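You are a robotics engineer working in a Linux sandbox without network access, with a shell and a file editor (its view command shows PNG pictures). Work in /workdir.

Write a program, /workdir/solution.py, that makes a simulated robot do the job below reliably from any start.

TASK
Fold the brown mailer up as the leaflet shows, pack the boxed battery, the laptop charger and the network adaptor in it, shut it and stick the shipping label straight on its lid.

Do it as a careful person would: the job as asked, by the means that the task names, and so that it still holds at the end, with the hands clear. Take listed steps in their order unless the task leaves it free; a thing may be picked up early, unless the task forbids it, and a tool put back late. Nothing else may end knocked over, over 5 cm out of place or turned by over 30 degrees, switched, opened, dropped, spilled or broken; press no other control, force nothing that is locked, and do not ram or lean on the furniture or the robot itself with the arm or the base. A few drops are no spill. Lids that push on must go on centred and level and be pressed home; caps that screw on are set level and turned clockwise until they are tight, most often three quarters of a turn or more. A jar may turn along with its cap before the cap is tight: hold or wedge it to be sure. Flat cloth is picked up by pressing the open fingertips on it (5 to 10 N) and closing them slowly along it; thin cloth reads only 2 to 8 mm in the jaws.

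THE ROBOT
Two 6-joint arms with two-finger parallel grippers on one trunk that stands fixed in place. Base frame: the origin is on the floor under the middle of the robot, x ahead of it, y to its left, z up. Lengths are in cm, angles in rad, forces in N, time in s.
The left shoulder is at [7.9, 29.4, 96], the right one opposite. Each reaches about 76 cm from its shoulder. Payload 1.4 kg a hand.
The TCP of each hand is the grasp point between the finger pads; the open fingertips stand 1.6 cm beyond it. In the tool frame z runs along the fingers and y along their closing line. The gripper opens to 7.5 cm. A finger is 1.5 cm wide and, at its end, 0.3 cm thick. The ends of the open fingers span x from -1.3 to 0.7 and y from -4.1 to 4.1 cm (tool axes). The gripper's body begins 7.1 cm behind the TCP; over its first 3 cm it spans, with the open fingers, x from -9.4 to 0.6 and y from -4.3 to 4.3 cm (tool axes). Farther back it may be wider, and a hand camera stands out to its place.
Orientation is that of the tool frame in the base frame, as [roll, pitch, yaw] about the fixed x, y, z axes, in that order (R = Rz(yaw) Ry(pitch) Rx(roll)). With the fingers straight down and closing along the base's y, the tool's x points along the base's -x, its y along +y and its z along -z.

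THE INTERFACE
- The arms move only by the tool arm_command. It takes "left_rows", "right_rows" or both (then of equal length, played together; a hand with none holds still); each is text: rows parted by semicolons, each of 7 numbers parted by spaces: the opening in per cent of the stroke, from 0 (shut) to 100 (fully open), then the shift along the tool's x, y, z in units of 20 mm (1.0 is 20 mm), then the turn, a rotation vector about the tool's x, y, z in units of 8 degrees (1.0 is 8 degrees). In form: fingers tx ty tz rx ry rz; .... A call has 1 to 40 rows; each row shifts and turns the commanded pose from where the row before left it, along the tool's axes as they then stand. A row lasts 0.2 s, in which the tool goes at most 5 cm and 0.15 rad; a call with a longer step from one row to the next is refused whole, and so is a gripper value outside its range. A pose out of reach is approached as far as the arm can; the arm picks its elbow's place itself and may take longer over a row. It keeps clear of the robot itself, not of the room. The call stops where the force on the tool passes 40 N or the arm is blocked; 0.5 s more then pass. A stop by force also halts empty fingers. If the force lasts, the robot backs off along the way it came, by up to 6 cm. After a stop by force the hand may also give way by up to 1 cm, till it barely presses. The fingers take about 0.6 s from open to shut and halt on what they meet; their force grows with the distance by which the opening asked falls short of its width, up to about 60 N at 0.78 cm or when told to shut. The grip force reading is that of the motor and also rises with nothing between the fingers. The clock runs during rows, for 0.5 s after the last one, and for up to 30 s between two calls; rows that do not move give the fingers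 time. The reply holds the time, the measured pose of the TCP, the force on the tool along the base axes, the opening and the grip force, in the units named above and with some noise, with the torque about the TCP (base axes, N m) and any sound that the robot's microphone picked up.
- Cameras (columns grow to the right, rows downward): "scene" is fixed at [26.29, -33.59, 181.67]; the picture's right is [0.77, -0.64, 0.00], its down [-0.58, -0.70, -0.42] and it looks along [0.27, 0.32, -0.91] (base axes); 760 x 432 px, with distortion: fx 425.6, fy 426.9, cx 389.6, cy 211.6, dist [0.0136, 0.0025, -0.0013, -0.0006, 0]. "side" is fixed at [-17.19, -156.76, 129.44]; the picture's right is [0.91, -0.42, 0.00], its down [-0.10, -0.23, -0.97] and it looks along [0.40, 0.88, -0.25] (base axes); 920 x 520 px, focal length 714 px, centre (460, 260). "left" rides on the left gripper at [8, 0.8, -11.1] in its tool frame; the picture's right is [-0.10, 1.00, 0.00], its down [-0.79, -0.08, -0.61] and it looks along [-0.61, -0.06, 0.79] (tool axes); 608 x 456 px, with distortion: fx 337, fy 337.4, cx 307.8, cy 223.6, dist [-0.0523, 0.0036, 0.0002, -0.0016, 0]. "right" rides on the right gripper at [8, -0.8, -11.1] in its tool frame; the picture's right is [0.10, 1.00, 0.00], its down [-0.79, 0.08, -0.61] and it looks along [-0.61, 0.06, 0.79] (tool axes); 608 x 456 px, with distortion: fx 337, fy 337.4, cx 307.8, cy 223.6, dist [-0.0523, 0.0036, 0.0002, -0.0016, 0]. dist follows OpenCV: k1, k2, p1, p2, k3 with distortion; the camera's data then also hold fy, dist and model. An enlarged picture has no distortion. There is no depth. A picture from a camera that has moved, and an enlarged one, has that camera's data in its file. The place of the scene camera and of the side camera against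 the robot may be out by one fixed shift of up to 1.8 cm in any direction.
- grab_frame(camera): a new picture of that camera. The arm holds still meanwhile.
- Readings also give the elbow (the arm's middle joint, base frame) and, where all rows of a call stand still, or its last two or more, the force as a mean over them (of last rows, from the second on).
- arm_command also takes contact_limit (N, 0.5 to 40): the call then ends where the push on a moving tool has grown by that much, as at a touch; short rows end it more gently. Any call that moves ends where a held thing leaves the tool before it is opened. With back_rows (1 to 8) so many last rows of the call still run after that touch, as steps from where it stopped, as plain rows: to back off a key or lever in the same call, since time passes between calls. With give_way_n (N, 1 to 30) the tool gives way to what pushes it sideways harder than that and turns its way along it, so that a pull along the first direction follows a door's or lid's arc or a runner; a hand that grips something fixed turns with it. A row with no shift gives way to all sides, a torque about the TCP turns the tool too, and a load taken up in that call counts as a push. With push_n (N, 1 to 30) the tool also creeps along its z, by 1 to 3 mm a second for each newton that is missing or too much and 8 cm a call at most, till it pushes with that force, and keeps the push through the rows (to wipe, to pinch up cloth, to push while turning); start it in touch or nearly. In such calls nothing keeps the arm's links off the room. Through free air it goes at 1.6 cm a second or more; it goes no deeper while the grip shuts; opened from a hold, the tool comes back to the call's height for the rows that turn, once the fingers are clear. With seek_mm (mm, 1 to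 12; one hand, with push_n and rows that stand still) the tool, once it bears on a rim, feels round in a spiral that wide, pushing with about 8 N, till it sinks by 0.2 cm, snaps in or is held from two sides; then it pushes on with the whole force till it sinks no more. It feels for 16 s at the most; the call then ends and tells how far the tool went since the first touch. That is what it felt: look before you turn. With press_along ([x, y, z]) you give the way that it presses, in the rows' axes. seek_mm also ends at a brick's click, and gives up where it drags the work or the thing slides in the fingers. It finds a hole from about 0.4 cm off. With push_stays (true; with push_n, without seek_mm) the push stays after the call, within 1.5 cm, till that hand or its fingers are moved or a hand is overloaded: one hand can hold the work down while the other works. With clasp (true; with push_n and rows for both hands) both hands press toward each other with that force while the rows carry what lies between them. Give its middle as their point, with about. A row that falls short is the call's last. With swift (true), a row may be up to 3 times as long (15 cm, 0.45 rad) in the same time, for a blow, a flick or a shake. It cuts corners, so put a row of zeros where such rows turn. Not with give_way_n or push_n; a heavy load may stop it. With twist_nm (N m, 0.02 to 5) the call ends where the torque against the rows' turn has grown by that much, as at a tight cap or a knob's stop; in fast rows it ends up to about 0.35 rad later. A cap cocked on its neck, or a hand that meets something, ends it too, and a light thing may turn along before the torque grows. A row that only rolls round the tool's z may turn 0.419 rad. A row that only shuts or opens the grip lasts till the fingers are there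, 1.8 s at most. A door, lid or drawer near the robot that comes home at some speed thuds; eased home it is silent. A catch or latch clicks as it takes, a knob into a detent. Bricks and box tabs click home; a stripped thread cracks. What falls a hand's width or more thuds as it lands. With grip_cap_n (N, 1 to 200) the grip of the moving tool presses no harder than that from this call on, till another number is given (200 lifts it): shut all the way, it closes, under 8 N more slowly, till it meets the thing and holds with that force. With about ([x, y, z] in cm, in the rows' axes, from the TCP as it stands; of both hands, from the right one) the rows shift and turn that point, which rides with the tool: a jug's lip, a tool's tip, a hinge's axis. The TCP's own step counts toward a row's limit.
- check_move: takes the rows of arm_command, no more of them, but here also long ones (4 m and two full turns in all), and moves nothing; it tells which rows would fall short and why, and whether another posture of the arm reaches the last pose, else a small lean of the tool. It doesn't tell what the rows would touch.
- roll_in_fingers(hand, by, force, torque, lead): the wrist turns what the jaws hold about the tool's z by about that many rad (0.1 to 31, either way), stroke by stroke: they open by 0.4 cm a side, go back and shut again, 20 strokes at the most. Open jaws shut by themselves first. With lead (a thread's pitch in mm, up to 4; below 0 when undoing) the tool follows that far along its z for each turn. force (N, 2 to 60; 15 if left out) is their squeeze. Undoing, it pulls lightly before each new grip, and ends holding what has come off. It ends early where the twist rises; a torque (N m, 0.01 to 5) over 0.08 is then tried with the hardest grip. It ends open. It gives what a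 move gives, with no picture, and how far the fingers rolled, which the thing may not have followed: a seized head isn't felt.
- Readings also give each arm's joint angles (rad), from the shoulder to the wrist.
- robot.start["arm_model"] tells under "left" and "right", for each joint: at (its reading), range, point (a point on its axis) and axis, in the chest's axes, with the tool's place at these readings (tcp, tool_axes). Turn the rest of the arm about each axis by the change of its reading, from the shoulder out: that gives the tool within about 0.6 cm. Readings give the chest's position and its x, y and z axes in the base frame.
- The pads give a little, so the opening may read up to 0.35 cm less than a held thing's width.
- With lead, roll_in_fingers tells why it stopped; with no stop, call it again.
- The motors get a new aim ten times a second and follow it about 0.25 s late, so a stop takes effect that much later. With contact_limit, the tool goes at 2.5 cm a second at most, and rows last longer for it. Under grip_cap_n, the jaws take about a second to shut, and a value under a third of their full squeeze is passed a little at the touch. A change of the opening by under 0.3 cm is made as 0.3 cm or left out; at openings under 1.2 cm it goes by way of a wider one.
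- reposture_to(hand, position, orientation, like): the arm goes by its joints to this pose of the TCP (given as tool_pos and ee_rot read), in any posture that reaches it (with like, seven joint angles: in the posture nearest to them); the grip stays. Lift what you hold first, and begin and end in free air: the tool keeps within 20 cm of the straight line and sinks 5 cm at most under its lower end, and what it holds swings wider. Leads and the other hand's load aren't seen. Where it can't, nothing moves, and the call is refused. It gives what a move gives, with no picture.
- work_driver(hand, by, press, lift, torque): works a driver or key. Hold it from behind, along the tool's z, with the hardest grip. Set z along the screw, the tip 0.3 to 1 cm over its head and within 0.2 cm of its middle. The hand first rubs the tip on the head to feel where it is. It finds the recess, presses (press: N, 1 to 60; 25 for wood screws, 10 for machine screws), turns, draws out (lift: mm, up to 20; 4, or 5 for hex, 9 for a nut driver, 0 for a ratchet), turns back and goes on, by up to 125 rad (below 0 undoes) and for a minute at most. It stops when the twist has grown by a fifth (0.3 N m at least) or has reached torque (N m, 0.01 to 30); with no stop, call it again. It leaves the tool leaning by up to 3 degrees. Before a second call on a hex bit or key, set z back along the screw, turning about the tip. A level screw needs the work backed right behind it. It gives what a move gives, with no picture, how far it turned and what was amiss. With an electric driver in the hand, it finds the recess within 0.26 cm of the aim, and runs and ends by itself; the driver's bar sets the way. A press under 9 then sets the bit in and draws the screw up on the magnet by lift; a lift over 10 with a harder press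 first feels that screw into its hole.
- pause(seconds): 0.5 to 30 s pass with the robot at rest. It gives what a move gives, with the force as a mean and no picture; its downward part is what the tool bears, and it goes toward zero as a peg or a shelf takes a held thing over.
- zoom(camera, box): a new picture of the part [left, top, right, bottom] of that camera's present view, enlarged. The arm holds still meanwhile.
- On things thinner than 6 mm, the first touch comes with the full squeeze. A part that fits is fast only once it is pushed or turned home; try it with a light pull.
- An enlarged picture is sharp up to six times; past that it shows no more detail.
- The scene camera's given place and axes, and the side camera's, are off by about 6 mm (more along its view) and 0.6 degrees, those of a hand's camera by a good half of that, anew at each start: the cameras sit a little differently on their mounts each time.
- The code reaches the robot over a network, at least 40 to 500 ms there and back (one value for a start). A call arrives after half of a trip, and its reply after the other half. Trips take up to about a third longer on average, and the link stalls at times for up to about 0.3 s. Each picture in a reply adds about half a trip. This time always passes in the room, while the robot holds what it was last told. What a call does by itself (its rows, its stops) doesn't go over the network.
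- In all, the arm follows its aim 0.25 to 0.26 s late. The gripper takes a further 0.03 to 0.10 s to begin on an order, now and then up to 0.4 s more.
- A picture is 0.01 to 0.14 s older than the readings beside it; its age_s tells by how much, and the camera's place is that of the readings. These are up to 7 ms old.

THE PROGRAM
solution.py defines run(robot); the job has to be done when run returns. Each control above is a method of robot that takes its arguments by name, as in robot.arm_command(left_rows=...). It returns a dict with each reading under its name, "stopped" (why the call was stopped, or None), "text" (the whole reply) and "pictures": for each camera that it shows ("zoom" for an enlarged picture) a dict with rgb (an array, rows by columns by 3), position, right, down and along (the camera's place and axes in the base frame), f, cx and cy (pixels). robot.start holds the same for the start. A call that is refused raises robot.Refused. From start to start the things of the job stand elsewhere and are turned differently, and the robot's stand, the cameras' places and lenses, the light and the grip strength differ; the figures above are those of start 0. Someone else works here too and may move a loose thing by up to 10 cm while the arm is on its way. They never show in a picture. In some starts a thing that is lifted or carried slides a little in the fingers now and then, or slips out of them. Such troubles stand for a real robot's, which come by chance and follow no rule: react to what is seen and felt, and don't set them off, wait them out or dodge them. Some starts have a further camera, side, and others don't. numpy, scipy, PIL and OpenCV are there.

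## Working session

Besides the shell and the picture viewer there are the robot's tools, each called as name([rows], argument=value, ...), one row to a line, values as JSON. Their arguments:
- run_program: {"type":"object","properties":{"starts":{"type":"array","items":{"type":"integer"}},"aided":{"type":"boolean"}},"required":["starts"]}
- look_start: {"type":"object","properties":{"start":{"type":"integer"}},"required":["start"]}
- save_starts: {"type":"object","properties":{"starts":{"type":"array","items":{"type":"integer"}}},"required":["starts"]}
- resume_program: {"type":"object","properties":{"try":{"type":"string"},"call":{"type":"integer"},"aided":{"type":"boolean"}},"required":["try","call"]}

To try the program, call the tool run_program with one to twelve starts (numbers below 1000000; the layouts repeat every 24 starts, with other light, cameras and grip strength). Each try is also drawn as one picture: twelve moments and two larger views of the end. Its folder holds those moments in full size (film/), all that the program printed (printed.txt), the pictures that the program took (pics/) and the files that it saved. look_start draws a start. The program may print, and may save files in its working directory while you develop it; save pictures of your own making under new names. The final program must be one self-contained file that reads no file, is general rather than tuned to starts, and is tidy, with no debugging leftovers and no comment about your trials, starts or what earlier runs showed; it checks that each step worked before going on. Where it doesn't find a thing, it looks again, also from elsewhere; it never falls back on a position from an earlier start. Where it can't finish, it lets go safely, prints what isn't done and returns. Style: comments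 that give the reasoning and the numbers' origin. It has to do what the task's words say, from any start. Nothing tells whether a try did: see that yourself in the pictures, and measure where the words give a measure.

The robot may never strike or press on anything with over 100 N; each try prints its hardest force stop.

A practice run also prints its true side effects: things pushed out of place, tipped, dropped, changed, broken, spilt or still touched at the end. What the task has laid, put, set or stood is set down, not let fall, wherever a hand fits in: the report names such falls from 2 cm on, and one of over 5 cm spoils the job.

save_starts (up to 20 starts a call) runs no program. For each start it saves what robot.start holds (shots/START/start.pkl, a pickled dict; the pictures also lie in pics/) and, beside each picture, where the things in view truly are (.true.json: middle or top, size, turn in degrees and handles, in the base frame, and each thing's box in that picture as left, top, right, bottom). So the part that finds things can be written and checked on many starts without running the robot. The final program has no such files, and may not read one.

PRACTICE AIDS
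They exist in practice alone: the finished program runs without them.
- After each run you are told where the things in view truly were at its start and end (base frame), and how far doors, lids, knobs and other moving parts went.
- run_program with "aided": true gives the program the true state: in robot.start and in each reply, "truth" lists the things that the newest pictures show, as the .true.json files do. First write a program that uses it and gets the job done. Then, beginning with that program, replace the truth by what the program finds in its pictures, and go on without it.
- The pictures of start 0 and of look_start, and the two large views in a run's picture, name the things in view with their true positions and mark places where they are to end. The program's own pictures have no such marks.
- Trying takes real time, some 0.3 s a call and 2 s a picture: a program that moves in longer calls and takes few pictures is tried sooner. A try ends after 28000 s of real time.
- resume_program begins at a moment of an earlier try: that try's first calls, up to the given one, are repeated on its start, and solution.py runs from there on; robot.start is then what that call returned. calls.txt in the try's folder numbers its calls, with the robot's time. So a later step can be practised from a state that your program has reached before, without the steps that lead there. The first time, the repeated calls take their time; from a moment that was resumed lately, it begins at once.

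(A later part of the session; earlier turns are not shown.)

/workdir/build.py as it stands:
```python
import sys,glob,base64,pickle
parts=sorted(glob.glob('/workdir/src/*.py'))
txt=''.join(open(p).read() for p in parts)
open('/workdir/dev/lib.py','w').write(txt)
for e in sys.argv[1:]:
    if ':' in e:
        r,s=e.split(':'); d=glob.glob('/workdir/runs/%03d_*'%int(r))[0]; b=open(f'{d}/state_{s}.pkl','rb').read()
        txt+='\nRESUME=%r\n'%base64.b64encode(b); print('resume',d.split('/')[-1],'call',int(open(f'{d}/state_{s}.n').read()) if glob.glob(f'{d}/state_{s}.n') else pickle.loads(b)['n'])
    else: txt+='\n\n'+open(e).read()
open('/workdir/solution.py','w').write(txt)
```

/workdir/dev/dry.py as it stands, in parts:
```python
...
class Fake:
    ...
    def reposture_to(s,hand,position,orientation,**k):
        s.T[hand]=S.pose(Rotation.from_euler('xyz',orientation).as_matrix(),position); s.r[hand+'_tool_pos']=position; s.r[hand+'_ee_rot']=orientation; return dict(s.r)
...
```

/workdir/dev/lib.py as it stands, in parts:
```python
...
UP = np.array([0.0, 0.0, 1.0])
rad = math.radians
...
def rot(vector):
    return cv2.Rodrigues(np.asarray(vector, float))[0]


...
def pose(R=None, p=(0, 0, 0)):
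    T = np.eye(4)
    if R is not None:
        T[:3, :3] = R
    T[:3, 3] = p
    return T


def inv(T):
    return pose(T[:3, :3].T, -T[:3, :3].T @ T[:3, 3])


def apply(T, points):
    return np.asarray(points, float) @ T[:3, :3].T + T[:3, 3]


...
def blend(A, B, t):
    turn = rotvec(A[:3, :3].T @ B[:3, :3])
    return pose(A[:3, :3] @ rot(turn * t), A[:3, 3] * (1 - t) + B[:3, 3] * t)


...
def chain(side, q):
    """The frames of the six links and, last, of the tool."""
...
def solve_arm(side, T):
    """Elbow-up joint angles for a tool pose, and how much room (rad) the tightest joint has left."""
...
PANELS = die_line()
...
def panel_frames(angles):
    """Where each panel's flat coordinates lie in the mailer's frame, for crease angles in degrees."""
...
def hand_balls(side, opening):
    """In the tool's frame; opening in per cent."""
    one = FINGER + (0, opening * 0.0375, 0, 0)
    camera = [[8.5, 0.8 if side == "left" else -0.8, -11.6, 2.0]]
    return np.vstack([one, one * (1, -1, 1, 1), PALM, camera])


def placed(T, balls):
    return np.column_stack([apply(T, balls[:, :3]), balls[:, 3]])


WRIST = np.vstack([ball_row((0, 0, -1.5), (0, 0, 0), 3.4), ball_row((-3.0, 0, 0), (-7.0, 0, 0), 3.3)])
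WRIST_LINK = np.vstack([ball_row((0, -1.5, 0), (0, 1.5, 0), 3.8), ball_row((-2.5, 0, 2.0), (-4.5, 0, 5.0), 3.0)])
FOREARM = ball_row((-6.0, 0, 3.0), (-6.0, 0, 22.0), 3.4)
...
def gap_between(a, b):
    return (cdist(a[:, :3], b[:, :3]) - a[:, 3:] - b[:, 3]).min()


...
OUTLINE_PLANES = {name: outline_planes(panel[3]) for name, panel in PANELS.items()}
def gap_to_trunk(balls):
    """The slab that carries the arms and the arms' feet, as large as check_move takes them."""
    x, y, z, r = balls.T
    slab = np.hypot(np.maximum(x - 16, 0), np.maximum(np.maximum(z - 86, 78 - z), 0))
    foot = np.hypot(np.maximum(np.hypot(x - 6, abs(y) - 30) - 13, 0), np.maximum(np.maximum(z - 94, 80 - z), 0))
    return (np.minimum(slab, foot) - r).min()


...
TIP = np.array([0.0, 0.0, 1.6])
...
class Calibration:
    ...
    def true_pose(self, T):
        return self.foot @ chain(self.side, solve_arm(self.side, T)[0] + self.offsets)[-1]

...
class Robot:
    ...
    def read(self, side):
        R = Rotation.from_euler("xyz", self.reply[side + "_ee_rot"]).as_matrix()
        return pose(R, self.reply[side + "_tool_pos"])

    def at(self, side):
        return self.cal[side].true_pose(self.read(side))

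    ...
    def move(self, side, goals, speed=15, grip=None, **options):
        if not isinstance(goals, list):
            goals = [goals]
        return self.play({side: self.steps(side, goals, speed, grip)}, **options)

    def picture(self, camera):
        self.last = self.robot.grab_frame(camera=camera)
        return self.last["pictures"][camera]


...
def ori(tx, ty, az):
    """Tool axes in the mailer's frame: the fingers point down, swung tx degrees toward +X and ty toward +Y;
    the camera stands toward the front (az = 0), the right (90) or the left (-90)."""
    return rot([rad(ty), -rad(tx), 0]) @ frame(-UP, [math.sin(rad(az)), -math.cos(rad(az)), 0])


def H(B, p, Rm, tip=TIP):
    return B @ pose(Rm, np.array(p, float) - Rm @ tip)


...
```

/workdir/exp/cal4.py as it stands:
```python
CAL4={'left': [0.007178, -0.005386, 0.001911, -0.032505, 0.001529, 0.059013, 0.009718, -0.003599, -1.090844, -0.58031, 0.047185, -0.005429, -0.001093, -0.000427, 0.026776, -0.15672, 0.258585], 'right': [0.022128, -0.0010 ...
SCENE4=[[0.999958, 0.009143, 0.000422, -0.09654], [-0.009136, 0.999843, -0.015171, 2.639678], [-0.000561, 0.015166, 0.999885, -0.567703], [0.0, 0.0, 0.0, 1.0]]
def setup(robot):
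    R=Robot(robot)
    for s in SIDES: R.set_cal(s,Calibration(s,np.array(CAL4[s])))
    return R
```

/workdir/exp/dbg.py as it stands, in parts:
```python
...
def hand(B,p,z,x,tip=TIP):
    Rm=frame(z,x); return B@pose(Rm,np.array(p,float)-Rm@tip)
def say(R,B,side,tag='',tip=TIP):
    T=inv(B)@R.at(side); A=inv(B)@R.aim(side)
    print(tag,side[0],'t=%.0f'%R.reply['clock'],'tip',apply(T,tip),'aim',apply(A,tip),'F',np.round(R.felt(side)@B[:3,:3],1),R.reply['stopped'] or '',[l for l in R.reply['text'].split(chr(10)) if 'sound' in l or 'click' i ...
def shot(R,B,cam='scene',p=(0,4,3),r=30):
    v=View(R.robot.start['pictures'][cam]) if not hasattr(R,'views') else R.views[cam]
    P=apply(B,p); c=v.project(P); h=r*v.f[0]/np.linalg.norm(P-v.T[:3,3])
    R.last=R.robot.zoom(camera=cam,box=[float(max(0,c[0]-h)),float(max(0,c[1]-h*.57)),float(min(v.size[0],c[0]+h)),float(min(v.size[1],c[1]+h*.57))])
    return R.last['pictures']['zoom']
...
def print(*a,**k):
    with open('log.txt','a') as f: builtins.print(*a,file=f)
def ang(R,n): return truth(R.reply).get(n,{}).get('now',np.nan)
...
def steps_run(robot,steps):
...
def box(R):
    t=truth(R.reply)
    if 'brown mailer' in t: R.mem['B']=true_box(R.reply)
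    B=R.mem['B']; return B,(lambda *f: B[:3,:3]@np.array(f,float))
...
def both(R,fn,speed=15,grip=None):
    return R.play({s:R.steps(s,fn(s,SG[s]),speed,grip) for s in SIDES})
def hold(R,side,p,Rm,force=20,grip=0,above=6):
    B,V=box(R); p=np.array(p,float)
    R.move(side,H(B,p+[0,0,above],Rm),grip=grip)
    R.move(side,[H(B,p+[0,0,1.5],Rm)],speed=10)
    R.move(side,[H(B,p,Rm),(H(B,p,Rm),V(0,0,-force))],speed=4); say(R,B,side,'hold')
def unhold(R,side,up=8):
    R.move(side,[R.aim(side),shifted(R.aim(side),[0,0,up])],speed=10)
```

```bash
cd /workdir; ls start0/pics runs/024_start4 runs/024_start4/film runs/025_start4 pics | head -70; cat dev/dry.py; cat runs/025_start4/log.txt | tail -30; cat runs/024_start4/log.txt | tail -22
```

```text
pics:
cal.png
hand.png
leaf.png
rect.png
scenes0.png
scenes1.png
sheet.png
tops0.png
tops1.png

runs/024_start4:
calls.txt
film
film.png
log.txt
pics
printed.txt
solution.py
state_crack.pkl

runs/024_start4/film:
00_0s.png
01_6s.png
02_6s.png
03_11s.png
04_16s.png
05_16s.png
06_23s.png
07_23s.png
08_29s.png
09_37s.png
10_37s.png
11_41s.png

runs/025_start4:
calls.txt
film
film.png
log.txt
pics
printed.txt
solution.py
state_front.pkl

start0/pics:
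000_left.json
000_left.png
000_right.json
000_right.png
000_scene.json
000_scene.png
000_side.json
000_side.png
# dry run of solution.py on a perfect fake robot: usage dry.py [start] [cx cy yaw]
import sys,os,pickle,json,copy,time
import numpy as np
os.makedirs('/tmp/dry',exist_ok=True); os.chdir('/tmp/dry')
if os.path.exists('log.txt'): os.remove('log.txt')
sys.path.insert(0,'/workdir'); import solution as S
from scipy.spatial.transform import Rotation
class Fake:
    class Refused(Exception): pass
    def __init__(s,k):
        s.start=pickle.load(open(f'/workdir/shots/{k}/start.pkl','rb')); s.pics=s.start['pictures']
        s.r={k:v for k,v in s.start.items() if k!='pictures'}; s.r['stopped']=None; s.r['text']=''; s.r['truth']=[]
        if not getattr(S,'RESUME',None): s.r['truth']=[t for t in json.load(open(f'/workdir/shots/{k}/pics/000_scene.true.json'))['things'] if t['name']=='brown mailer']
        s.start=dict(s.r,pictures=s.pics); s.T={a:S.pose(Rotation.from_euler('xyz',s.r[a+'_ee_rot']).as_matrix(),s.r[a+'_tool_pos']) for a in S.SIDES}
        if getattr(S,'RESUME',None): 
            s.T=dict(pickle.loads(S.base64.b64decode(S.RESUME))['state'][0])
            for a in S.SIDES: s.r[a+'_tool_pos']=list(s.T[a][:3,3]); s.r[a+'_ee_rot']=list(Rotation.from_matrix(s.T[a][:3,:3]).as_euler('xyz'))
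            s.start=dict(s.r,pictures=s.pics)
    def arm_command(s,**k):
        for a in S.SIDES:
            rows=k.get(a+'_rows')
            if rows:
                for r in rows.split(';'):
                    v=np.array(r.split(),float)
                    assert np.linalg.norm(v[1:4])*2<=5 and np.linalg.norm(v[4:])*S.rad(8)<=.15,v
                    s.T[a]=s.T[a]@S.pose(S.rot(v[4:]*S.rad(8)),v[1:4]*2)
                n=rows.count(';')+1; s.r[a+'_gripper_width']=v[0]*.075
            s.r[a+'_tool_pos']=list(s.T[a][:3,3]); s.r[a+'_ee_rot']=list(Rotation.from_matrix(s.T[a][:3,:3]).as_euler('xyz'))
        s.r['clock']+=n*.2+.6; return dict(s.r)
    def reposture_to(s,hand,position,orientation,**k):
        s.T[hand]=S.pose(Rotation.from_euler('xyz',orientation).as_matrix(),position); s.r[hand+'_tool_pos']=position; s.r[hand+'_ee_rot']=orientation; return dict(s.r)
    def pause(s,seconds): return dict(s.r)
    def grab_frame(s,camera): return dict(s.r,pictures={camera:s.pics[camera]})
    def zoom(s,camera,box): return dict(s.r,pictures={'zoom':s.pics[camera]})
S.say=lambda *a,**k:None
t=time.time(); f=Fake(int(sys.argv[1]) if len(sys.argv)>1 else 4)
try: S.run(f)
finally: print(open('log.txt').read() if os.path.exists('log.txt') else '', 'sim %.0f cpu %.0f'%(f.r['clock'],time.time()-t))
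== front
resync [-0.01 -0.01 -0.  ] clock: 41.4
left_tool_pos: [26.21, 4.38, 78.47]
left_ee_rot: [2.958, -0.003, 1.618]
left_contact_for
   choose left [((15, 30, -90), 2.3, 'trunk@0'), ((30, 30, -90), 1.9, 'trunk@0'), ((0, 30, -90), 1.4, 'front@1')]
!! trunk left 0.4
!! trunk left 1.0
 l t=44 tip [ -3.62 -11.2    0.16] aim [ -3.5  -11.1    0.15] F [ 0.4  0.8 -1.3]   | [40.9, 1.0, 74.7] -90.0 6 | bw=6 low=1 row=1
   choose right [((-15, -15, 90), 5.4, 'bottom@0'), ((-15, -15, 60), 4.4, 'bottom@0'), ((-15, 0, 60), 4.1, 'front@0')]
hold r t=51 tip [5.2  2.47 0.28] aim [5.  2.5 0.3] F [ -0.3  -0.1 -14.9]   | [40.8, 1.0, 74.3] -90.0 2 | bw=6 fw=7 low=1 row=1
 l t=51 tip [ -3.62 -11.28   0.13] aim [ -3.5  -11.1    0.15] F [ 0.4  1.2 -1.5]   | [40.8, 1.0, 74.3] -90.0 2 | bw=6 fw=7 low=1 row=1
45 l t=54 tip [-3.58 -9.84  3.87] aim [-3.5  -9.6   4.22] F [-0.3 -0.9  1.9]   | [40.8, 1.0, 74.1] -90.0 0 | bw=6
back l t=57 tip [ -3.39 -11.1    0.55] aim [ -3.5  -11.1    0.15] F [ 0.8  2.9 -4.9]   | [40.8, 1.0, 74.1] -90.0 0 | bw=6
70 l t=61 tip [-3.73 -7.61  5.57] aim [-3.5  -7.44  5.82] F [ 0.1 -0.7  1. ]   | [40.8, 1.0, 74.1] -90.0 0 | bw=6
back l t=65 tip [ -3.41 -11.04   0.53] aim [ -3.5  -11.1    0.15] F [ 0.7  2.5 -4.2]   | [40.8, 1.0, 74.1] -90.0 0 | bw=6
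90 l t=70 tip [-3.49 -5.34  6.41] aim [-3.5  -5.35  6.35] F [ 0.   0.  -0.3]   | [40.8, 1.0, 74.1] -90.0 0 | bw=6
back l t=74 tip [ -3.35 -11.09   0.54] aim [ -3.5  -11.1    0.15] F [ 0.8  2.8 -4.7]   | [40.8, 1.0, 74.1] -90.0 0 | bw=6
!! tight right -0.12 [ 0.54  1.1   0.49  1.65 -0.36 -1.04]
!! short ['right hand out of reach, approached as far as the arm can: row 13 (row 13: joint 4 at its end (1 is at the shoulder); short by 0.8 cm and 0.0 rad)']
hold r t=85 tip [18.96 -1.23  0.12] aim [19.  -1.   0.3] F [  0.2  -0.2 -13.9]   | [40.8, 1.0, 74.2] -90.0 0 | 
120 l t=91 tip [-3.66 -2.32  5.76] aim [-3.5  -2.19  5.74] F [ 0.4  0.7 -1.1]   | [40.8, 1.0, 74.2] -90.0 0 | bw=6
back l t=97 tip [ -3.27 -11.06   0.55] aim [ -3.5  -11.1    0.15] F [ 0.6  2.5 -4.2]   | [40.8, 1.0, 74.2] -90.0 0 | 
135 l t=103 tip [-3.66 -1.1   4.9 ] aim [-3.5  -0.83  4.85] F [ 0.5  1.2 -1.8]   | [40.8, 1.0, 74.2] -90.0 0 | bw=6
back l t=110 tip [ -3.42 -10.96   0.55] aim [ -3.5  -11.1    0.15] F [ 0.6  2.2 -3.9]   | [40.8, 1.0, 74.2] -90.0 0 | 
150 l t=117 tip [-3.65  0.06  3.75] aim [-3.5   0.24  3.64] F [ 0.7  1.2 -2. ]   | [40.8, 1.0, 74.2] -90.0 0 | bw=6
back l t=124 tip [ -3.35 -11.06   0.53] aim [ -3.5  -11.1    0.15] F [ 0.4  2.4 -3.9]   | [40.8, 1.0, 74.2] -90.0 0 | 
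165 l t=132 tip [-3.7   0.79  2.35] aim [-3.5   0.97  2.19] F [ 0.6  1.3 -2.3]   | [40.8, 1.0, 74.2] -90.0 0 | bw=6
back l t=139 tip [ -3.33 -10.96   0.51] aim [ -3.5  -11.1    0.15] F [ 0.4  2.  -3.2]   | [40.8, 1.0, 74.2] -90.0 0 | 
30s l t=171 tip [ -3.74 -13.52  11.8 ] aim [ -3.5 -13.5  12. ] F [-0.2 -0.5  1.3]   | [40.8, 1.0, 74.2] -90.0 0 | bw=6
== crack
   choose right [((-30, 0, 30), 2.6, 'other@0'), ((-30, 0, 0), 3.4, 'back@0'), ((-15, 0, -60), 2.9, 'other@0')]
hold r t=20 tip [2.88 8.07 0.13] aim [2.5 8.  0.3] F [ -0.6  -0.1 -17.9]   | [40.2, 1.1, 74.2] -90.0 0 | 
 l t=23 tip [ -2.46 -13.22  -0.05] aim [ -2.5 -13.    0.1] F [-0.2  0.2 -0.8]   | [40.2, 1.1, 74.2] -90.0 0 | 
 l t=24 tip [ -2.15 -12.02   0.07] aim [ -2.5  -12.12   0.1 ] F [-0.3  5.5 -1.1]   | [40.2, 1.1, 74.2] -90.0 0 | 
2 l t=25 tip [ -2.11 -11.98   0.85] aim [ -2.5  -12.11   0.69] F [-0.4  6.1  2.1]   | [40.2, 1.1, 74.3] -90.0 2 | bw=2 fw=1
5 l t=26 tip [ -2.13 -11.97   1.59] aim [ -2.5  -12.06   1.58] F [-0.4  6.   2.6]   | [40.2, 1.1, 74.5] -90.0 4 | bw=4 fw=2 low=1 row=1
10 l t=28 tip [ -2.13 -11.74   3.06] aim [ -2.5  -11.86   3.06] F [-0.4  5.9  2.3]   | [40.2, 1.1, 74.9] -90.0 8 | bw=8 fw=4 row=2
15 l t=29 tip [ -2.15 -11.46   4.38] aim [ -2.5  -11.54   4.51] F [-0.4  5.8  2.5]   | [40.3, 1.1, 75.2] -90.0 12 | bw=12 fw=6 row=2
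20 l t=30 tip [ -2.17 -10.95   5.89] aim [ -2.5  -11.09   5.92] F [-0.2  6.   1.4]   | [40.4, 1.1, 75.6] -90.0 17 | bw=17 fw=8 row=2
25 l t=31 tip [ -2.2  -10.44   7.12] aim [ -2.5  -10.53   7.29] F [-0.1  5.8  1.5]   | [40.5, 1.1, 75.9] -90.0 21 | bw=21 fw=8 row=2
30 l t=32 tip [-2.22 -9.64  8.7 ] aim [-2.5  -9.84  8.61] F [-0.2  5.9 -0.1]   | [40.8, 1.1, 76.4] -90.0 27 | bw=27 fw=8 row=2
!! short ['left hand out of reach, approached as far as the arm can: row 3 (row 3: the arm would meet the other arm; short by 0.4 cm and 0.0 rad)']
35 l t=34 tip [-2.23 -9.32  9.19] aim [-2.5  -9.04  9.86] F [-0.4  5.   2.8]   | [40.8, 1.1, 76.5] -90.0 29 | bw=29 fw=8 row=2
off l t=37 tip [ -2.27 -15.26   2.66] aim [ -2.5 -15.    3. ] F [-0.4 -0.1  1.9]   | [40.2, 1.1, 74.6] -90.0 5 | bw=5 row=1
free l t=40 tip [ -2.34 -15.31   2.56] aim [ -2.5 -15.    3. ] F [-0.4 -0.3  2.6]   | [40.2, 1.1, 74.7] -90.0 6 | bw=6 row=1
```

View /workdir/start0/pics/000_scene.png

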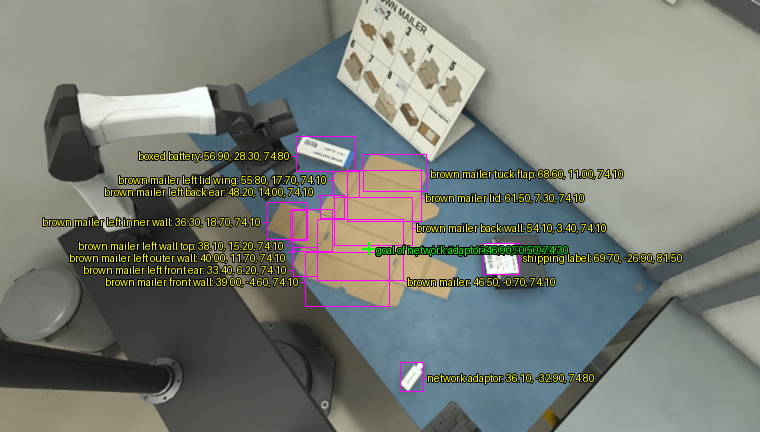

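View /workdir/pics/leaf.png

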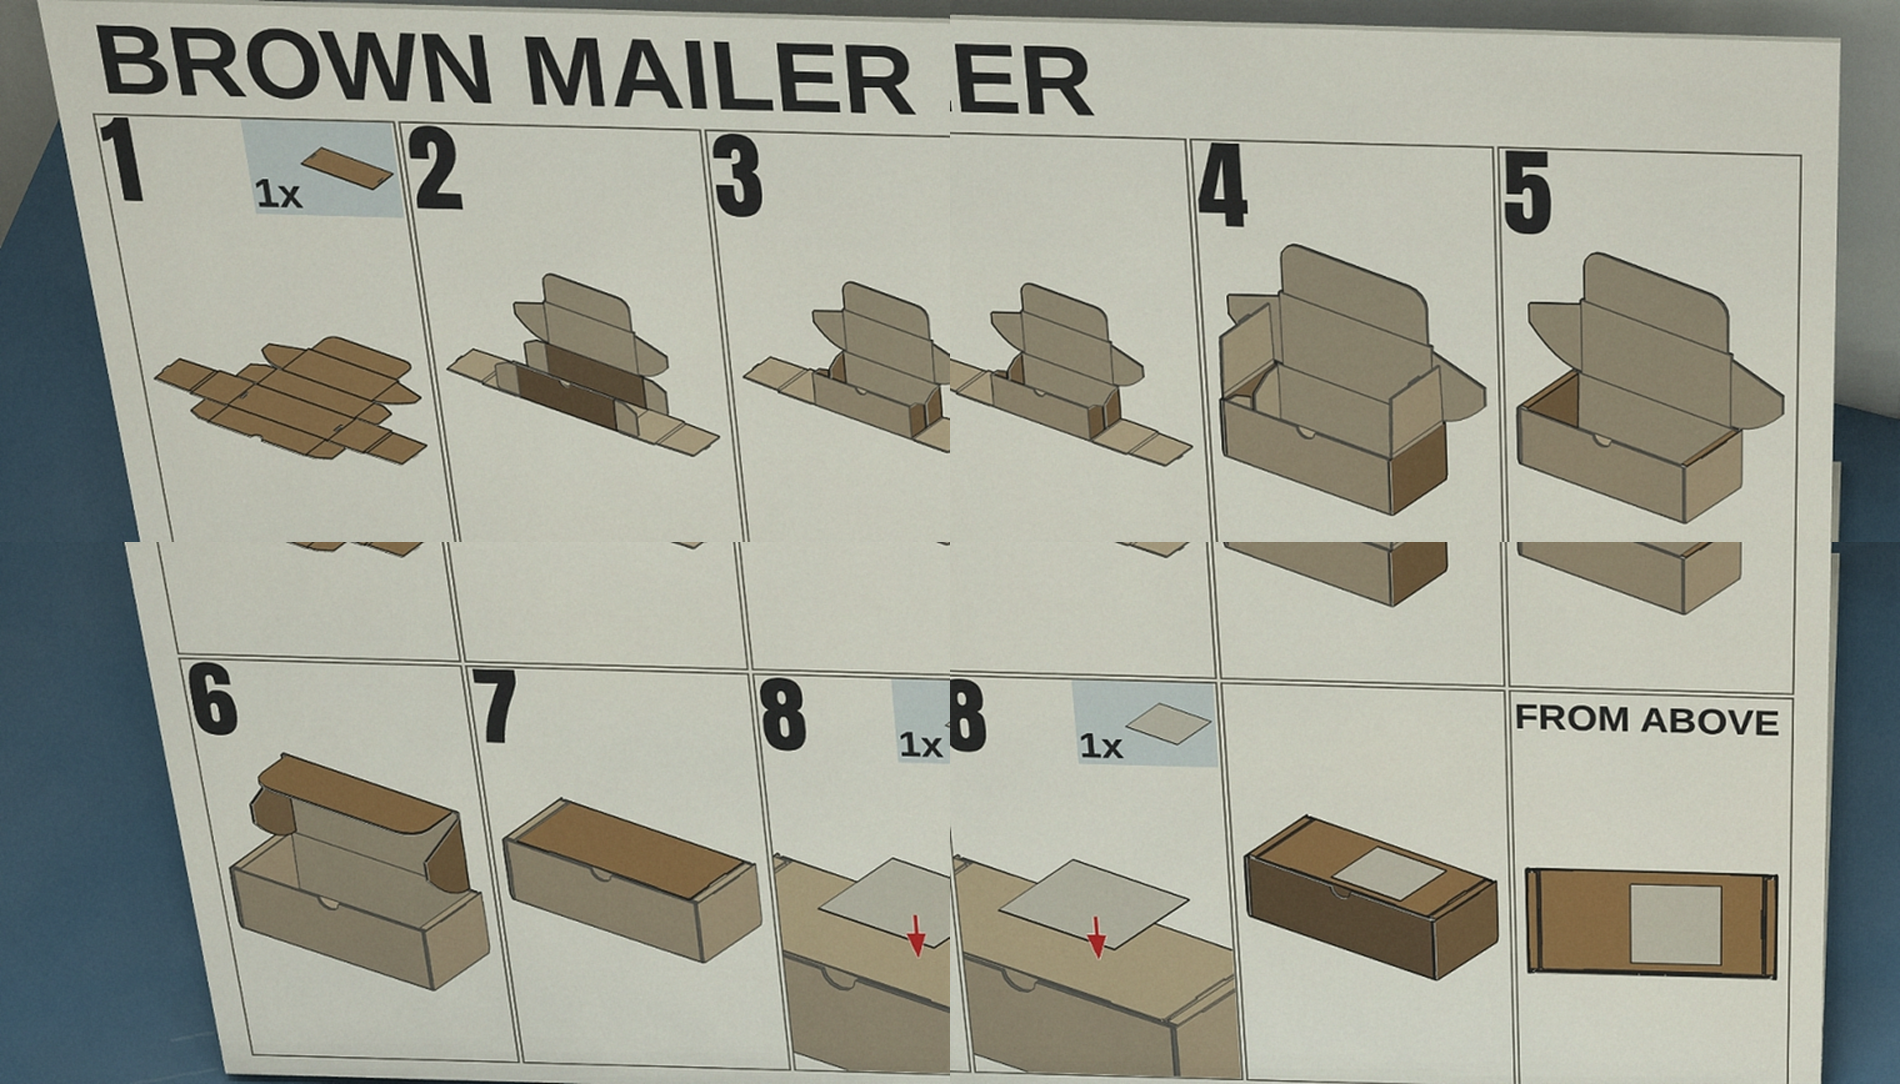

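View /workdir/pics/tops0.png

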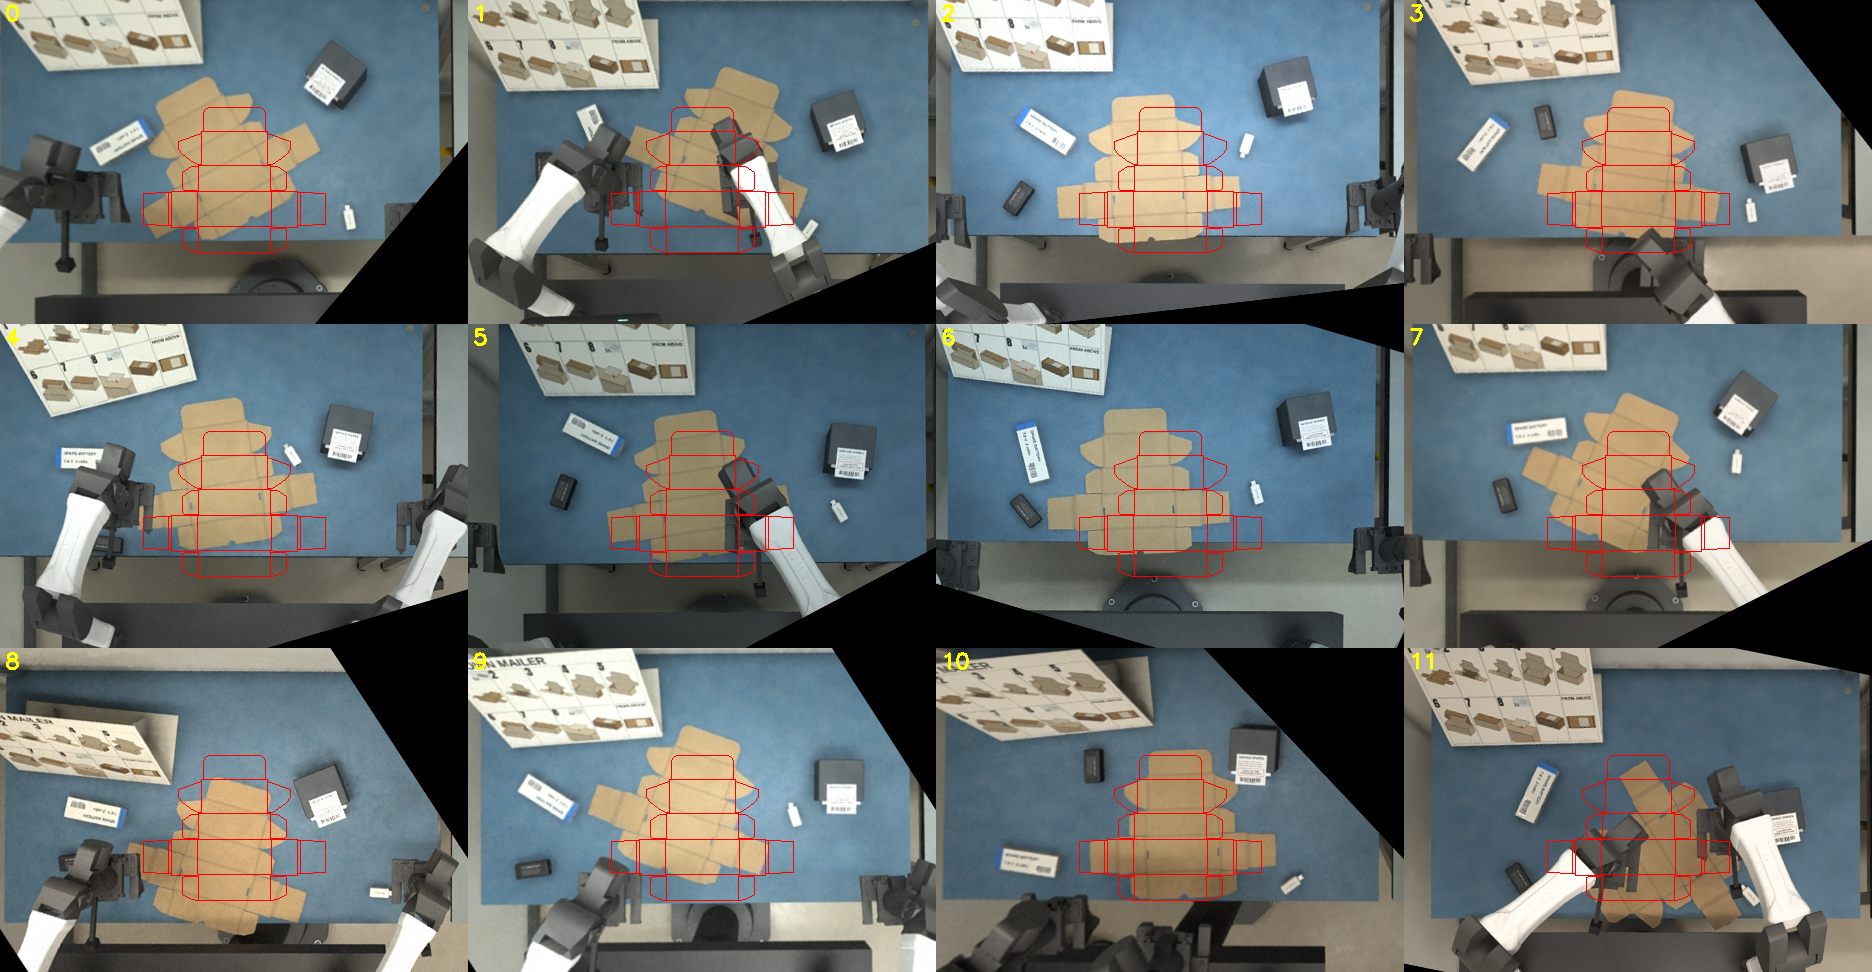

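View /workdir/pics/tops1.png

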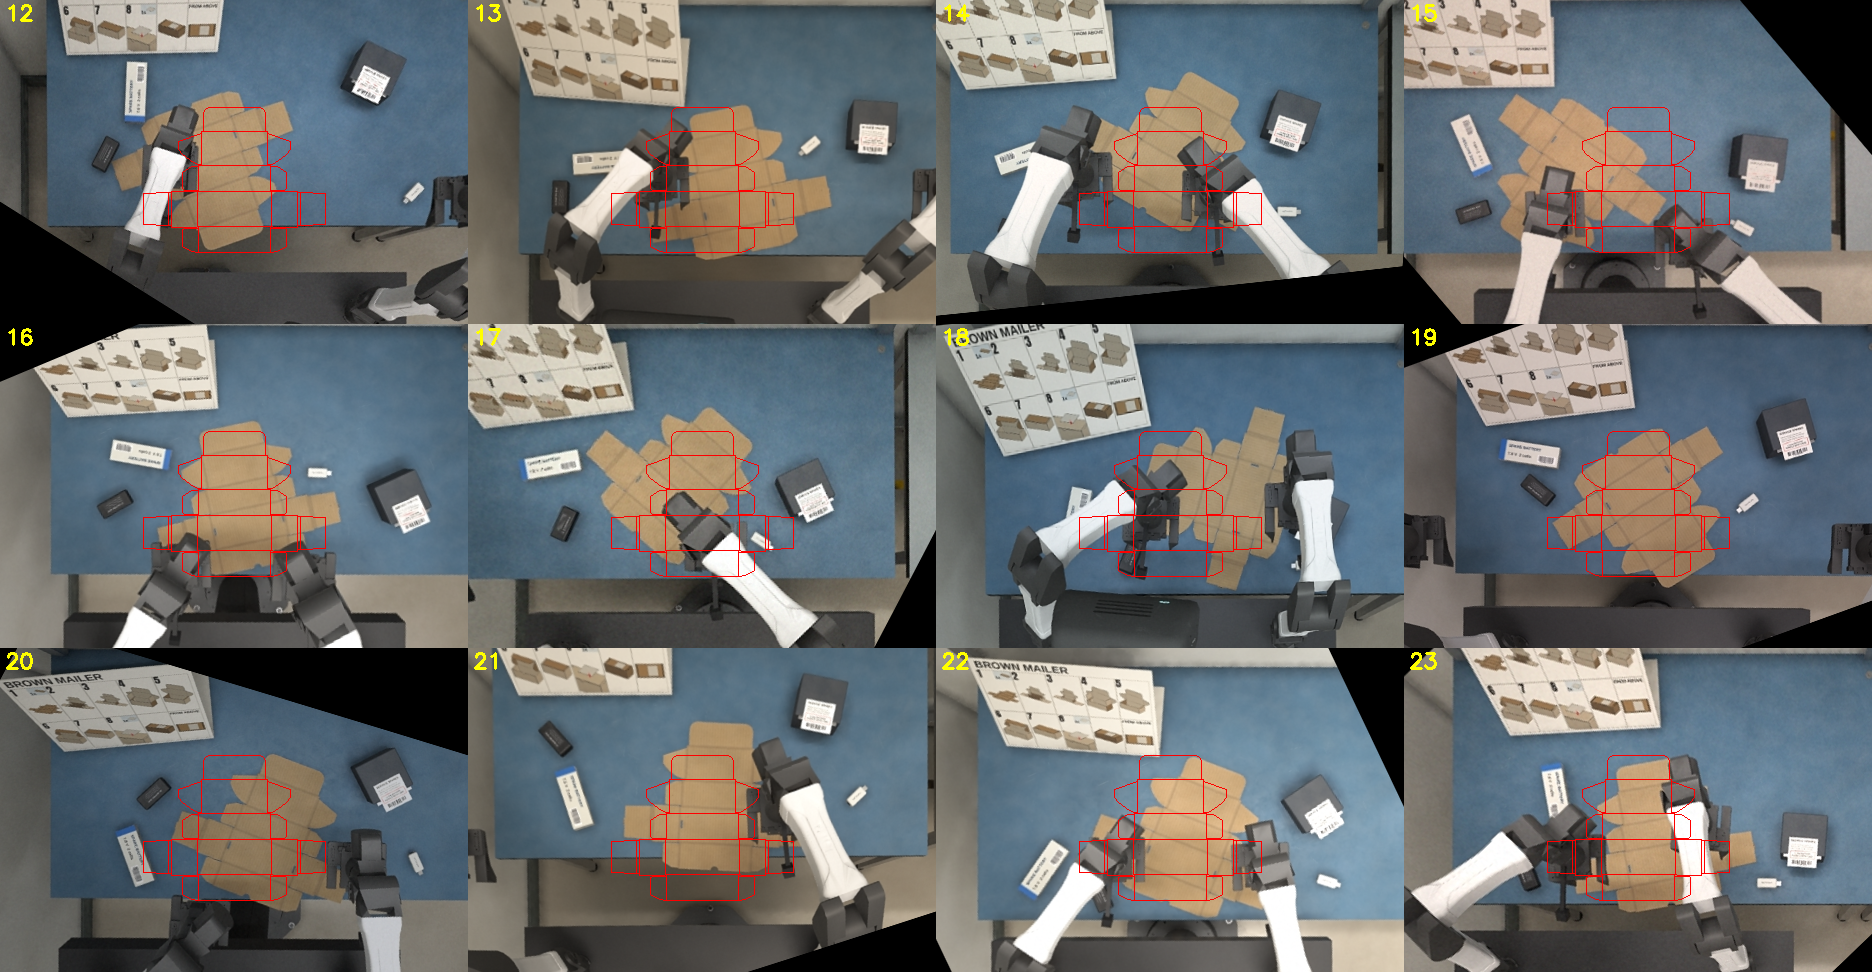

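```bash
cd /workdir; which gcc cc clang; python3 -c "import numba" ; cat > dev/opt.py <<'EOF'
# offline search for hand orientations: several hands, key frames, several box poses
import sys,time; sys.path.insert(0,'/workdir/dev')
from lib import *
np.set_printoptions(precision=1,suppress=True,linewidth=200)
def Bx(x=42.5,y=0,yaw=-90): return pose(rot(UP*rad(yaw)),[x,y,74])
NAMES=list(PANELS)
NE=max(len(OUTLINE_PLANES[n][1]) for n in NAMES)
NN=np.array([np.resize(OUTLINE_PLANES[n][0],(NE,2)) for n in NAMES]); OO=np.array([np.resize(OUTLINE_PLANES[n][1],NE) for n in NAMES])
def prep(angles):
    fr=panel_frames(angles); I=np.array([inv(fr[n]) for n in NAMES])
    A=np.einsum('pek,pkj->pej',NN,I[:,:2,:]); A[:,:,3]-=OO
    return np.concatenate([A,I[:,2:3,:]],1).reshape(-1,4).astype(np.float32)
_hb={}
def balls_of(side,T,op):
    q,room=solve_arm(side,T); fr=chain(side,q)
    if (side,op) not in _hb: _hb[side,op]=hand_balls(side,op)
    return np.vstack([placed(T,_hb[side,op]),placed(pose(fr[3][:3,:3],fr[4][:3,3]),WRIST),placed(fr[3],WRIST_LINK),placed(fr[2],FOREARM)]),room,q
def marg(side,B,T,op,P,tip,skip,zone):
    balls,room,q=balls_of(side,T,op)
    m={'room':room*15,'trunk':gap_to_trunk(balls)}
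    d=np.minimum(*(np.linalg.norm(balls[:,:3]-apply(T,tip*(1,s,1)),axis=1) for s in (1,-1)))
    near=placed(inv(B),balls[d>zone]); w=np.minimum(d[d>zone]/8,1)
    m['table']=((near[:,2]-near[:,3])/w).min()
    for A in P:
        G=(A[:,:3]@near[:,:3].T.astype(np.float32)+A[:,3:]).reshape(len(NAMES),NE+1,-1)
        b=G[:,:-1].max(1); h=abs(G[:,-1])-.15
        g=((np.hypot(np.maximum(b,0),np.maximum(h,0))+np.minimum(b,0)*(h<near[:,3])*.3-near[:,3])/w).min(1)
        for n,v in zip(NAMES,g):
            if n not in skip: m[n]=min(m.get(n,99),v)
    return m,balls
class Hand:
    """pts: tip positions per waypoint (None = absent); keys: waypoint indices that carry an orientation"""
    def __init__(s,side,pts,keys=(0,),op=0,tip=TIP,skip=(),zone=2.0,init=None,lo=(-75,-50,-200),hi=(75,75,200),pen=None,turn=None):
        s.__dict__.update(locals()); s.n=3*len(keys)
    def R(s,x,i):
        x=x.reshape(-1,3); Rm=ori(*[np.interp(i,s.keys,x[:,k]) for k in range(3)])
        return Rm if s.turn is None else s.turn[i]@Rm
def per(v,i): return v[i] if isinstance(v,list) else v
def evaluate(hands,x,Bs,P,cap=3,bound=-1e9):
    out=[]; tot=0; worst=99
    for B in Bs:
        for i in range(len(P)):
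            k=0; bs=[]
            for h in hands:
                xx=x[k:k+h.n]; k+=h.n
                if per(h.pts,i) is None: continue
                Rm=h.R(xx,i); tip=per(h.tip,i); tip=tip(Rm) if callable(tip) else tip
                m,b=marg(h.side,B,H(B,per(h.pts,i),Rm,tip),per(h.op,i),P[i],tip,per(h.skip,i),per(h.zone,i)); bs.append(b)
                if h.pen: m['pen']=h.pen(Rm,i)
                if len(bs)==2: m['hands']=gap_between(*bs)-1.5
                for n,v in m.items():
                    if v<cap+3: tot+=(cap+3-v)**2; out.append((v,h.side[0]+':'+n+'@%d'%i))
                    worst=min(worst,v)
            if min(worst,cap)<bound: return worst-1,out
    k=0; sm=0
    for h in hands:
        xx=x[k:k+h.n].reshape(-1,3); k+=h.n; sm+=np.abs(np.diff(xx,axis=0)).sum()
    return min(worst,cap)-0.004*tot/len(P)/len(Bs)-sm*0.002,out
def optimise(hands,states,Bs=None,starts=4,iters=350,seed=0,cap=3,pool=250):
    Bs=Bs or [Bx()]; rng=np.random.default_rng(seed)
    P=[[prep(a) for a in (st if isinstance(st,list) else [st])] for st in states]
    lo=np.concatenate([np.tile(h.lo,len(h.keys)) for h in hands]).astype(float); hi=np.concatenate([np.tile(h.hi,len(h.keys)) for h in hands]).astype(float)
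    def sample():
        return np.concatenate([np.tile(rng.uniform(h.lo,h.hi),len(h.keys)) if h.init is None else np.resize(h.init,h.n)+rng.normal(0,4,h.n) for h in hands])
    cand=[]; bound=-1e9
    for _ in range(pool):
        x=np.clip(sample(),lo,hi); cand.append((evaluate(hands,x,Bs,P,cap,bound)[0],x)); cand.sort(key=lambda c:-c[0]); cand=cand[:starts]
        if len(cand)==starts: bound=cand[-1][0]
    res=[]
    for f,x in cand:
        sig=15.
        for it in range(iters):
            d=rng.normal(0,sig,len(x))*(rng.random(len(x))<max(.4,2/len(x)))
            y=np.clip(x+d,lo,hi); g=evaluate(hands,y,Bs,P,cap,f)[0]
            if g>f: f,x=g,y; sig=min(sig*1.3,25)
            else: sig=max(sig*.96,2)
        res.append((f,x))
    res.sort(key=lambda c:-c[0])
    for f,x in res:
        k=0; s=''
        for h in hands: s+=' %s %s'%(h.side[0],np.round(x[k:k+h.n]).astype(int).reshape(-1,3).tolist()); k+=h.n
        o=sorted(evaluate(hands,x,Bs,P,cap)[1]); seen=[]; 
        for v,n in o:
            if n.split('@')[0] not in [a.split('@')[0] for _,a in seen]: seen.append((v,n))
        print('%.1f'%f,s,' '.join('%s=%.1f'%(n,v) for v,n in seen[:4]))
    return res[0][1]
def arc_front(a,r,X,off=.45): return np.array([X,-4.9-r*np.cos(rad(a))-off*np.sin(rad(a)),max(.15,.15+r*np.sin(rad(a))-off*np.cos(rad(a)))])
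def arc_back(a,r,X,off=.45): return arc_front(a,r,X,off)*(1,-1,1)
EOF
cat > /tmp/o1.py <<'EOF'
from opt import *
t=time.time()
Bs=[Bx(42.5)]
print('crack'); A=(0,20,40)
tipf=lambda Rm: np.array([0,-1.5*np.sign(Rm[1,1]),1.6])
for XL,XR in ((-2.5,2.5),(-2.5,5),(-4,4)):
  optimise([Hand('left',[np.array([XL,4.9-17.02*np.cos(rad(a)),17.02*np.sin(rad(a))+.1]) for a in A],(0,2),40,tipf,('front',),lo=(0,10,-95),hi=(30,25,-85)),Hand('right',np.array([XR,8,.3]),lo=(-30,-20,-180),hi=(20,20,180))],[{}]*3,Bs,starts=1)
print('front lift'); A=(15,60,90)
optimise([Hand('left',[arc_front(0,6.2,-3),arc_front(60,5.1,-3),arc_front(90,5.1,-3)],skip=[('front',),('front',),()],lo=(0,30,-100),hi=(40,45,-80)),Hand('right',np.array([5,-.5,.3]),lo=(-30,-20,-180),hi=(20,20,180))],[{'front':a} for a in A],Bs,starts=2)
print('front over'); A=(60,90,120,150)
for XL,XR in ((-3,6),(-3,8.5),(0,8.5)):
  optimise([Hand('left',[arc_front(a,5.6,XL) for a in A],(0,3),skip=[('front',),(),(),()],lo=(0,20,-180),hi=(40,45,180)),Hand('right',np.array([XR,3.8,.3]),lo=(-35,-20,-180),hi=(20,20,180))],[{'front':a} for a in A],Bs,starts=2)
print(time.time()-t)
EOF
PYTHONPATH=dev python3 /tmp/o1.py
```

```text
which: no gcc in (/usr/local/sbin:/usr/local/bin:/usr/sbin:/usr/bin:/sbin:/bin)
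which: no cc in (/usr/local/sbin:/usr/local/bin:/usr/sbin:/usr/bin:/sbin:/bin)
which: no clang in (/usr/local/sbin:/usr/local/bin:/usr/sbin:/usr/bin:/sbin:/bin)
Traceback (most recent call last):
  File "<string>", line 1, in <module>
    import numba
ModuleNotFoundError: No module named 'numba'
Traceback (most recent call last):
  File "/tmp/o1.py", line 1, in <module>
    from opt import *
  File "/workdir/dev/opt.py", line 3, in <module>
    from lib import *
  File "/workdir/dev/lib.py", line 4, in <module>
    import cv2
ModuleNotFoundError: No module named 'cv2'
```

```bash
cd /workdir; echo $PYTHONPATH; cat > dev/py <<'EOF'
#!/bin/bash
OMP_NUM_THREADS=1 OPENBLAS_NUM_THREADS=1 PYTHONPATH=/workdir/dev:$PYTHONPATH exec python3 "$@"
EOF
chmod +x dev/py; dev/py /tmp/o1.py
```

```text
crack
3.0  l [[26, 10, -88], [26, 10, -88]] r [[-16, 12, 15]] l:table@0=5.5 r:back@0=5.6 r:hands@0=5.6 r:lid@0=6.0
3.0  l [[24, 18, -92], [24, 18, -92]] r [[-15, 11, 44]] l:table@0=5.2 r:back@0=5.9
3.0  l [[24, 18, -92], [24, 18, -92]] r [[-12, 13, 46]] l:table@0=5.2
front lift
2.9  l [[3, 31, -98]] r [[-19, -18, 79]] l:front@2=3.0 l:trunk@0=3.0 l:table@0=3.6 r:front@2=3.7
2.8  l [[30, 33, -89]] r [[-11, -6, 41]] l:front@2=2.9 l:trunk@0=3.0 r:front@2=3.2 l:left front ear@1=3.2
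front over
3.0  l [[19, 45, -93], [19, 45, -93]] r [[-21, -14, 74]] r:right front ear@3=3.7 r:front@3=3.7 l:front@1=4.2 l:trunk@0=4.4
3.0  l [[27, 38, -133], [28, 38, -133]] r [[-19, -8, 53]] r:right front ear@3=3.3 l:front@1=3.3 r:front@3=3.4 l:trunk@0=3.5
3.0  l [[15, 39, -100], [15, 40, -100]] r [[-20, -13, 75]] r:front@3=3.7 l:front@1=3.8 r:right front ear@3=3.9 r:back@0=5.3
3.0  l [[18, 38, -136], [18, 39, -135]] r [[-22, -14, 73]] l:front@1=3.6 l:trunk@0=3.6 r:front@3=3.8 r:right front ear@3=4.0
3.0  l [[14, 39, -99], [14, 38, -99]] r [[-20, -14, 75]] l:front@1=3.8 r:front@3=3.8 r:right front ear@3=4.0 l:right front ear@0=4.8
3.0  l [[28, 36, -135], [28, 36, -135]] r [[-21, -12, 64]] l:front@1=3.1 r:front@3=3.7 r:right front ear@3=3.9 l:trunk@0=3.9
12.595651865005493
```

```bash
cd /workdir; cat > exp/e.py <<'EOF'
def pull(R):
    B,V=box(R); G=pose(rot(UP*rad(-90)),[42.3,-1,74])
    P=lambda B,k,y,z: hand(B,[k*17,y,z],[0,.25,-1],[k,-.3,0])
    both(R,lambda s,k:[P(B,k,6.5,5)],grip=0)
    both(R,lambda s,k:[P(B,k,6.5,.3),(P(B,k,6.5,.1),V(0,0,-2))],4)
    both(R,lambda s,k:[(P(blend(B,G,t),k,5.3,.1),V(0,-2.2,-2)) for t in (0,.25,.5,.75,1)],4)
    both(R,lambda s,k:[P(G,k,6.5,.5),P(G,k,6.5,8)],8); say(R,G,'right')
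def crack(R):
    B,V=box(R)
    op=40; Rm=ori(12,13,-90); tip=np.array([0.5,-op*.0375*np.sign(Rm[1,1]),1.6]); X=-2.5
    P=lambda y,z: H(B,[X,y,z],Rm,tip)
    E=lambda a,r=17.02: P(4.9-r*np.cos(rad(a)),r*np.sin(rad(a))+.1)
    R.move('left',P(-13,8),grip=op)
    hold(R,'right',[2.5,8,.3],ori(-18,12,30),18)
    push=5
    R.move('left',P(-13,2))
    R.move('left',[P(-13,.1),(P(-13,.1),V(0,0,-1.5))],speed=3); say(R,B,'left','',tip)
    R.move('left',[(E(0),V(0,push+1,-1.5))],speed=2); say(R,B,'left','',tip)
    F=lambda a: (lambda c,s: V(0,(push+1)*c+2*s,2*c+1-push*s))(np.cos(rad(a)),np.sin(rad(a)))
    for A in ((2,5,10),(15,20,25),(30,35),(40,)):
        R.move('left',[(E(a),F(a)) for a in A],speed=3); say(R,B,'left',A[-1],tip)
    R.move('left',[E(40),E(20,19),P(-14.5,3)],speed=5); say(R,B,'left','off',tip)
def resync(R,side):
    T=R.read(side); R.reply=R.robot.reposture_to(hand=side,position=[float(v) for v in T[:3,3]],orientation=[float(v) for v in Rotation.from_matrix(T[:3,:3]).as_euler('xyz')])
    R.cmd[side]=T; R.goal[side]=R.cal[side].true_pose(T); R.push[side]=np.zeros(3)
def arc(a,r,X,off=.45): return np.array([X,-4.9-r*np.cos(rad(a))-off*np.sin(rad(a)),max(.15,.15+r*np.sin(rad(a))-off*np.cos(rad(a)))])
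def front(R):
    B,V=box(R); X=-2.5; Rm=ori(15,35,-95)
    R.move('left',[H(B,[X,-13.5,3],Rm),H(B,[X,-13.5,.25],Rm)],grip=0,speed=8)
    R.move('left',[H(B,[X,-11.5,.25],Rm),(H(B,[X,-10.8,.25],Rm),V(0,2,0))],speed=4); say(R,B,'left','in')
    unhold(R,'right',5); say(R,B,'left','free')
    hold(R,'right',[4,-.5,.3],ori(-20,-12,70),18); say(R,B,'left','held')
    t0=apply(inv(B)@R.at('left'),TIP); a0=ang(R,'front wall'); E=lambda a: np.array([X,-4.9-7.22*np.cos(rad(a)),7.22*np.sin(rad(a))])
    for a in (a0,25,35,45,55):
        c,s=np.cos(rad(a)),np.sin(rad(a)); p=E(a)+t0-E(a0); p[0]=X
        R.move('left',[(H(B,p,Rm),V(0,3*c+4*s,4*c-3*s))],speed=4); say(R,B,'left',a)
    Q=lambda a,r=5.4:H(B,arc(a,r,X),Rm)
    R.move('left',[Q(a) for a in (60,70,80,90)],speed=6); say(R,B,'left',90)
    R.move('left',[Q(a) for a in (80,70,60)],speed=6); say(R,B,'left',60)
    unhold(R,'right',3); say(R,B,'left','free')
    hold(R,'right',[6,3.8,.3],ori(-21,-14,74),20,above=3)
def over(R):
    B,V=box(R); X=-2.5; Rm=ori(15,38,-95); Q=lambda a,r=5.6:H(B,arc(a,r,X),Rm)
    for A in (100,120,135,150,160):
        R.move('left',[Q(a) for a in range(60,A+1,5)]+[Q(A)]*2,speed=8); say(R,B,'left',A)
        R.move('left',[Q(a) for a in range(A,A-75,-5)],speed=15); say(R,B,'left','back')
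        if ang(R,'front wall')>85: break
    R.move('left',[H(B,[X,-10,12],Rm)]); unhold(R,'right',10)
    say(R,B,'left','end')
    shot(R,B,'scene',(0,0,3),25); R.picture('left')
def run(robot): steps_run(robot,[pull,crack,front,over])
EOF
python3 build.py exp/dbg.py exp/cal4.py exp/e.py; sed -i 's/^def ang(R,n): return truth(R.reply).get(n,{}).get(.now.,np.nan)/def ang(R,n): return truth(R.reply).get(n,{}).get("now",15.)/' exp/dbg.py; python3 build.py exp/dbg.py exp/cal4.py exp/e.py; python3 dev/dry.py
```

```text
== pull
== crack
!! tight right -0.18 [ 0.52  1.38  0.24  1.21 -0.22 -0.13]
!! tight right -0.12 [ 0.52  1.41  0.24  1.18 -0.22 -0.13]
!! tight right -0.01 [ 0.52  1.37  0.47  0.99 -0.22 -0.13]
!! hands 1.7
!! hands 1.1
!! hands 1.0
!! hands 1.1
== front
!! tight right -0.13 [ 0.52  1.4   0.24  1.19 -0.22 -0.13]
!! tight right -0.13 [ 0.54  1.39  0.24  1.58 -0.4  -0.86]
!! tight right -0.07 [ 0.54  1.36  0.35  1.5  -0.4  -0.86]
!! tight right -0.02 [ 0.54  1.34  0.45  1.42 -0.4  -0.86]
!! tight right -0.99 [ 0.47  1.46  0.24  1.57 -0.42 -1.01]
!! tight right -0.95 [ 0.47  1.48  0.24  1.55 -0.42 -1.01]
!! tight right -0.93 [ 0.47  1.5   0.24  1.53 -0.42 -1.01]
== over
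!! tight right -1.3 [ 0.47  1.33  0.24  1.7  -0.42 -1.01]
 sim 103 cpu 0
```

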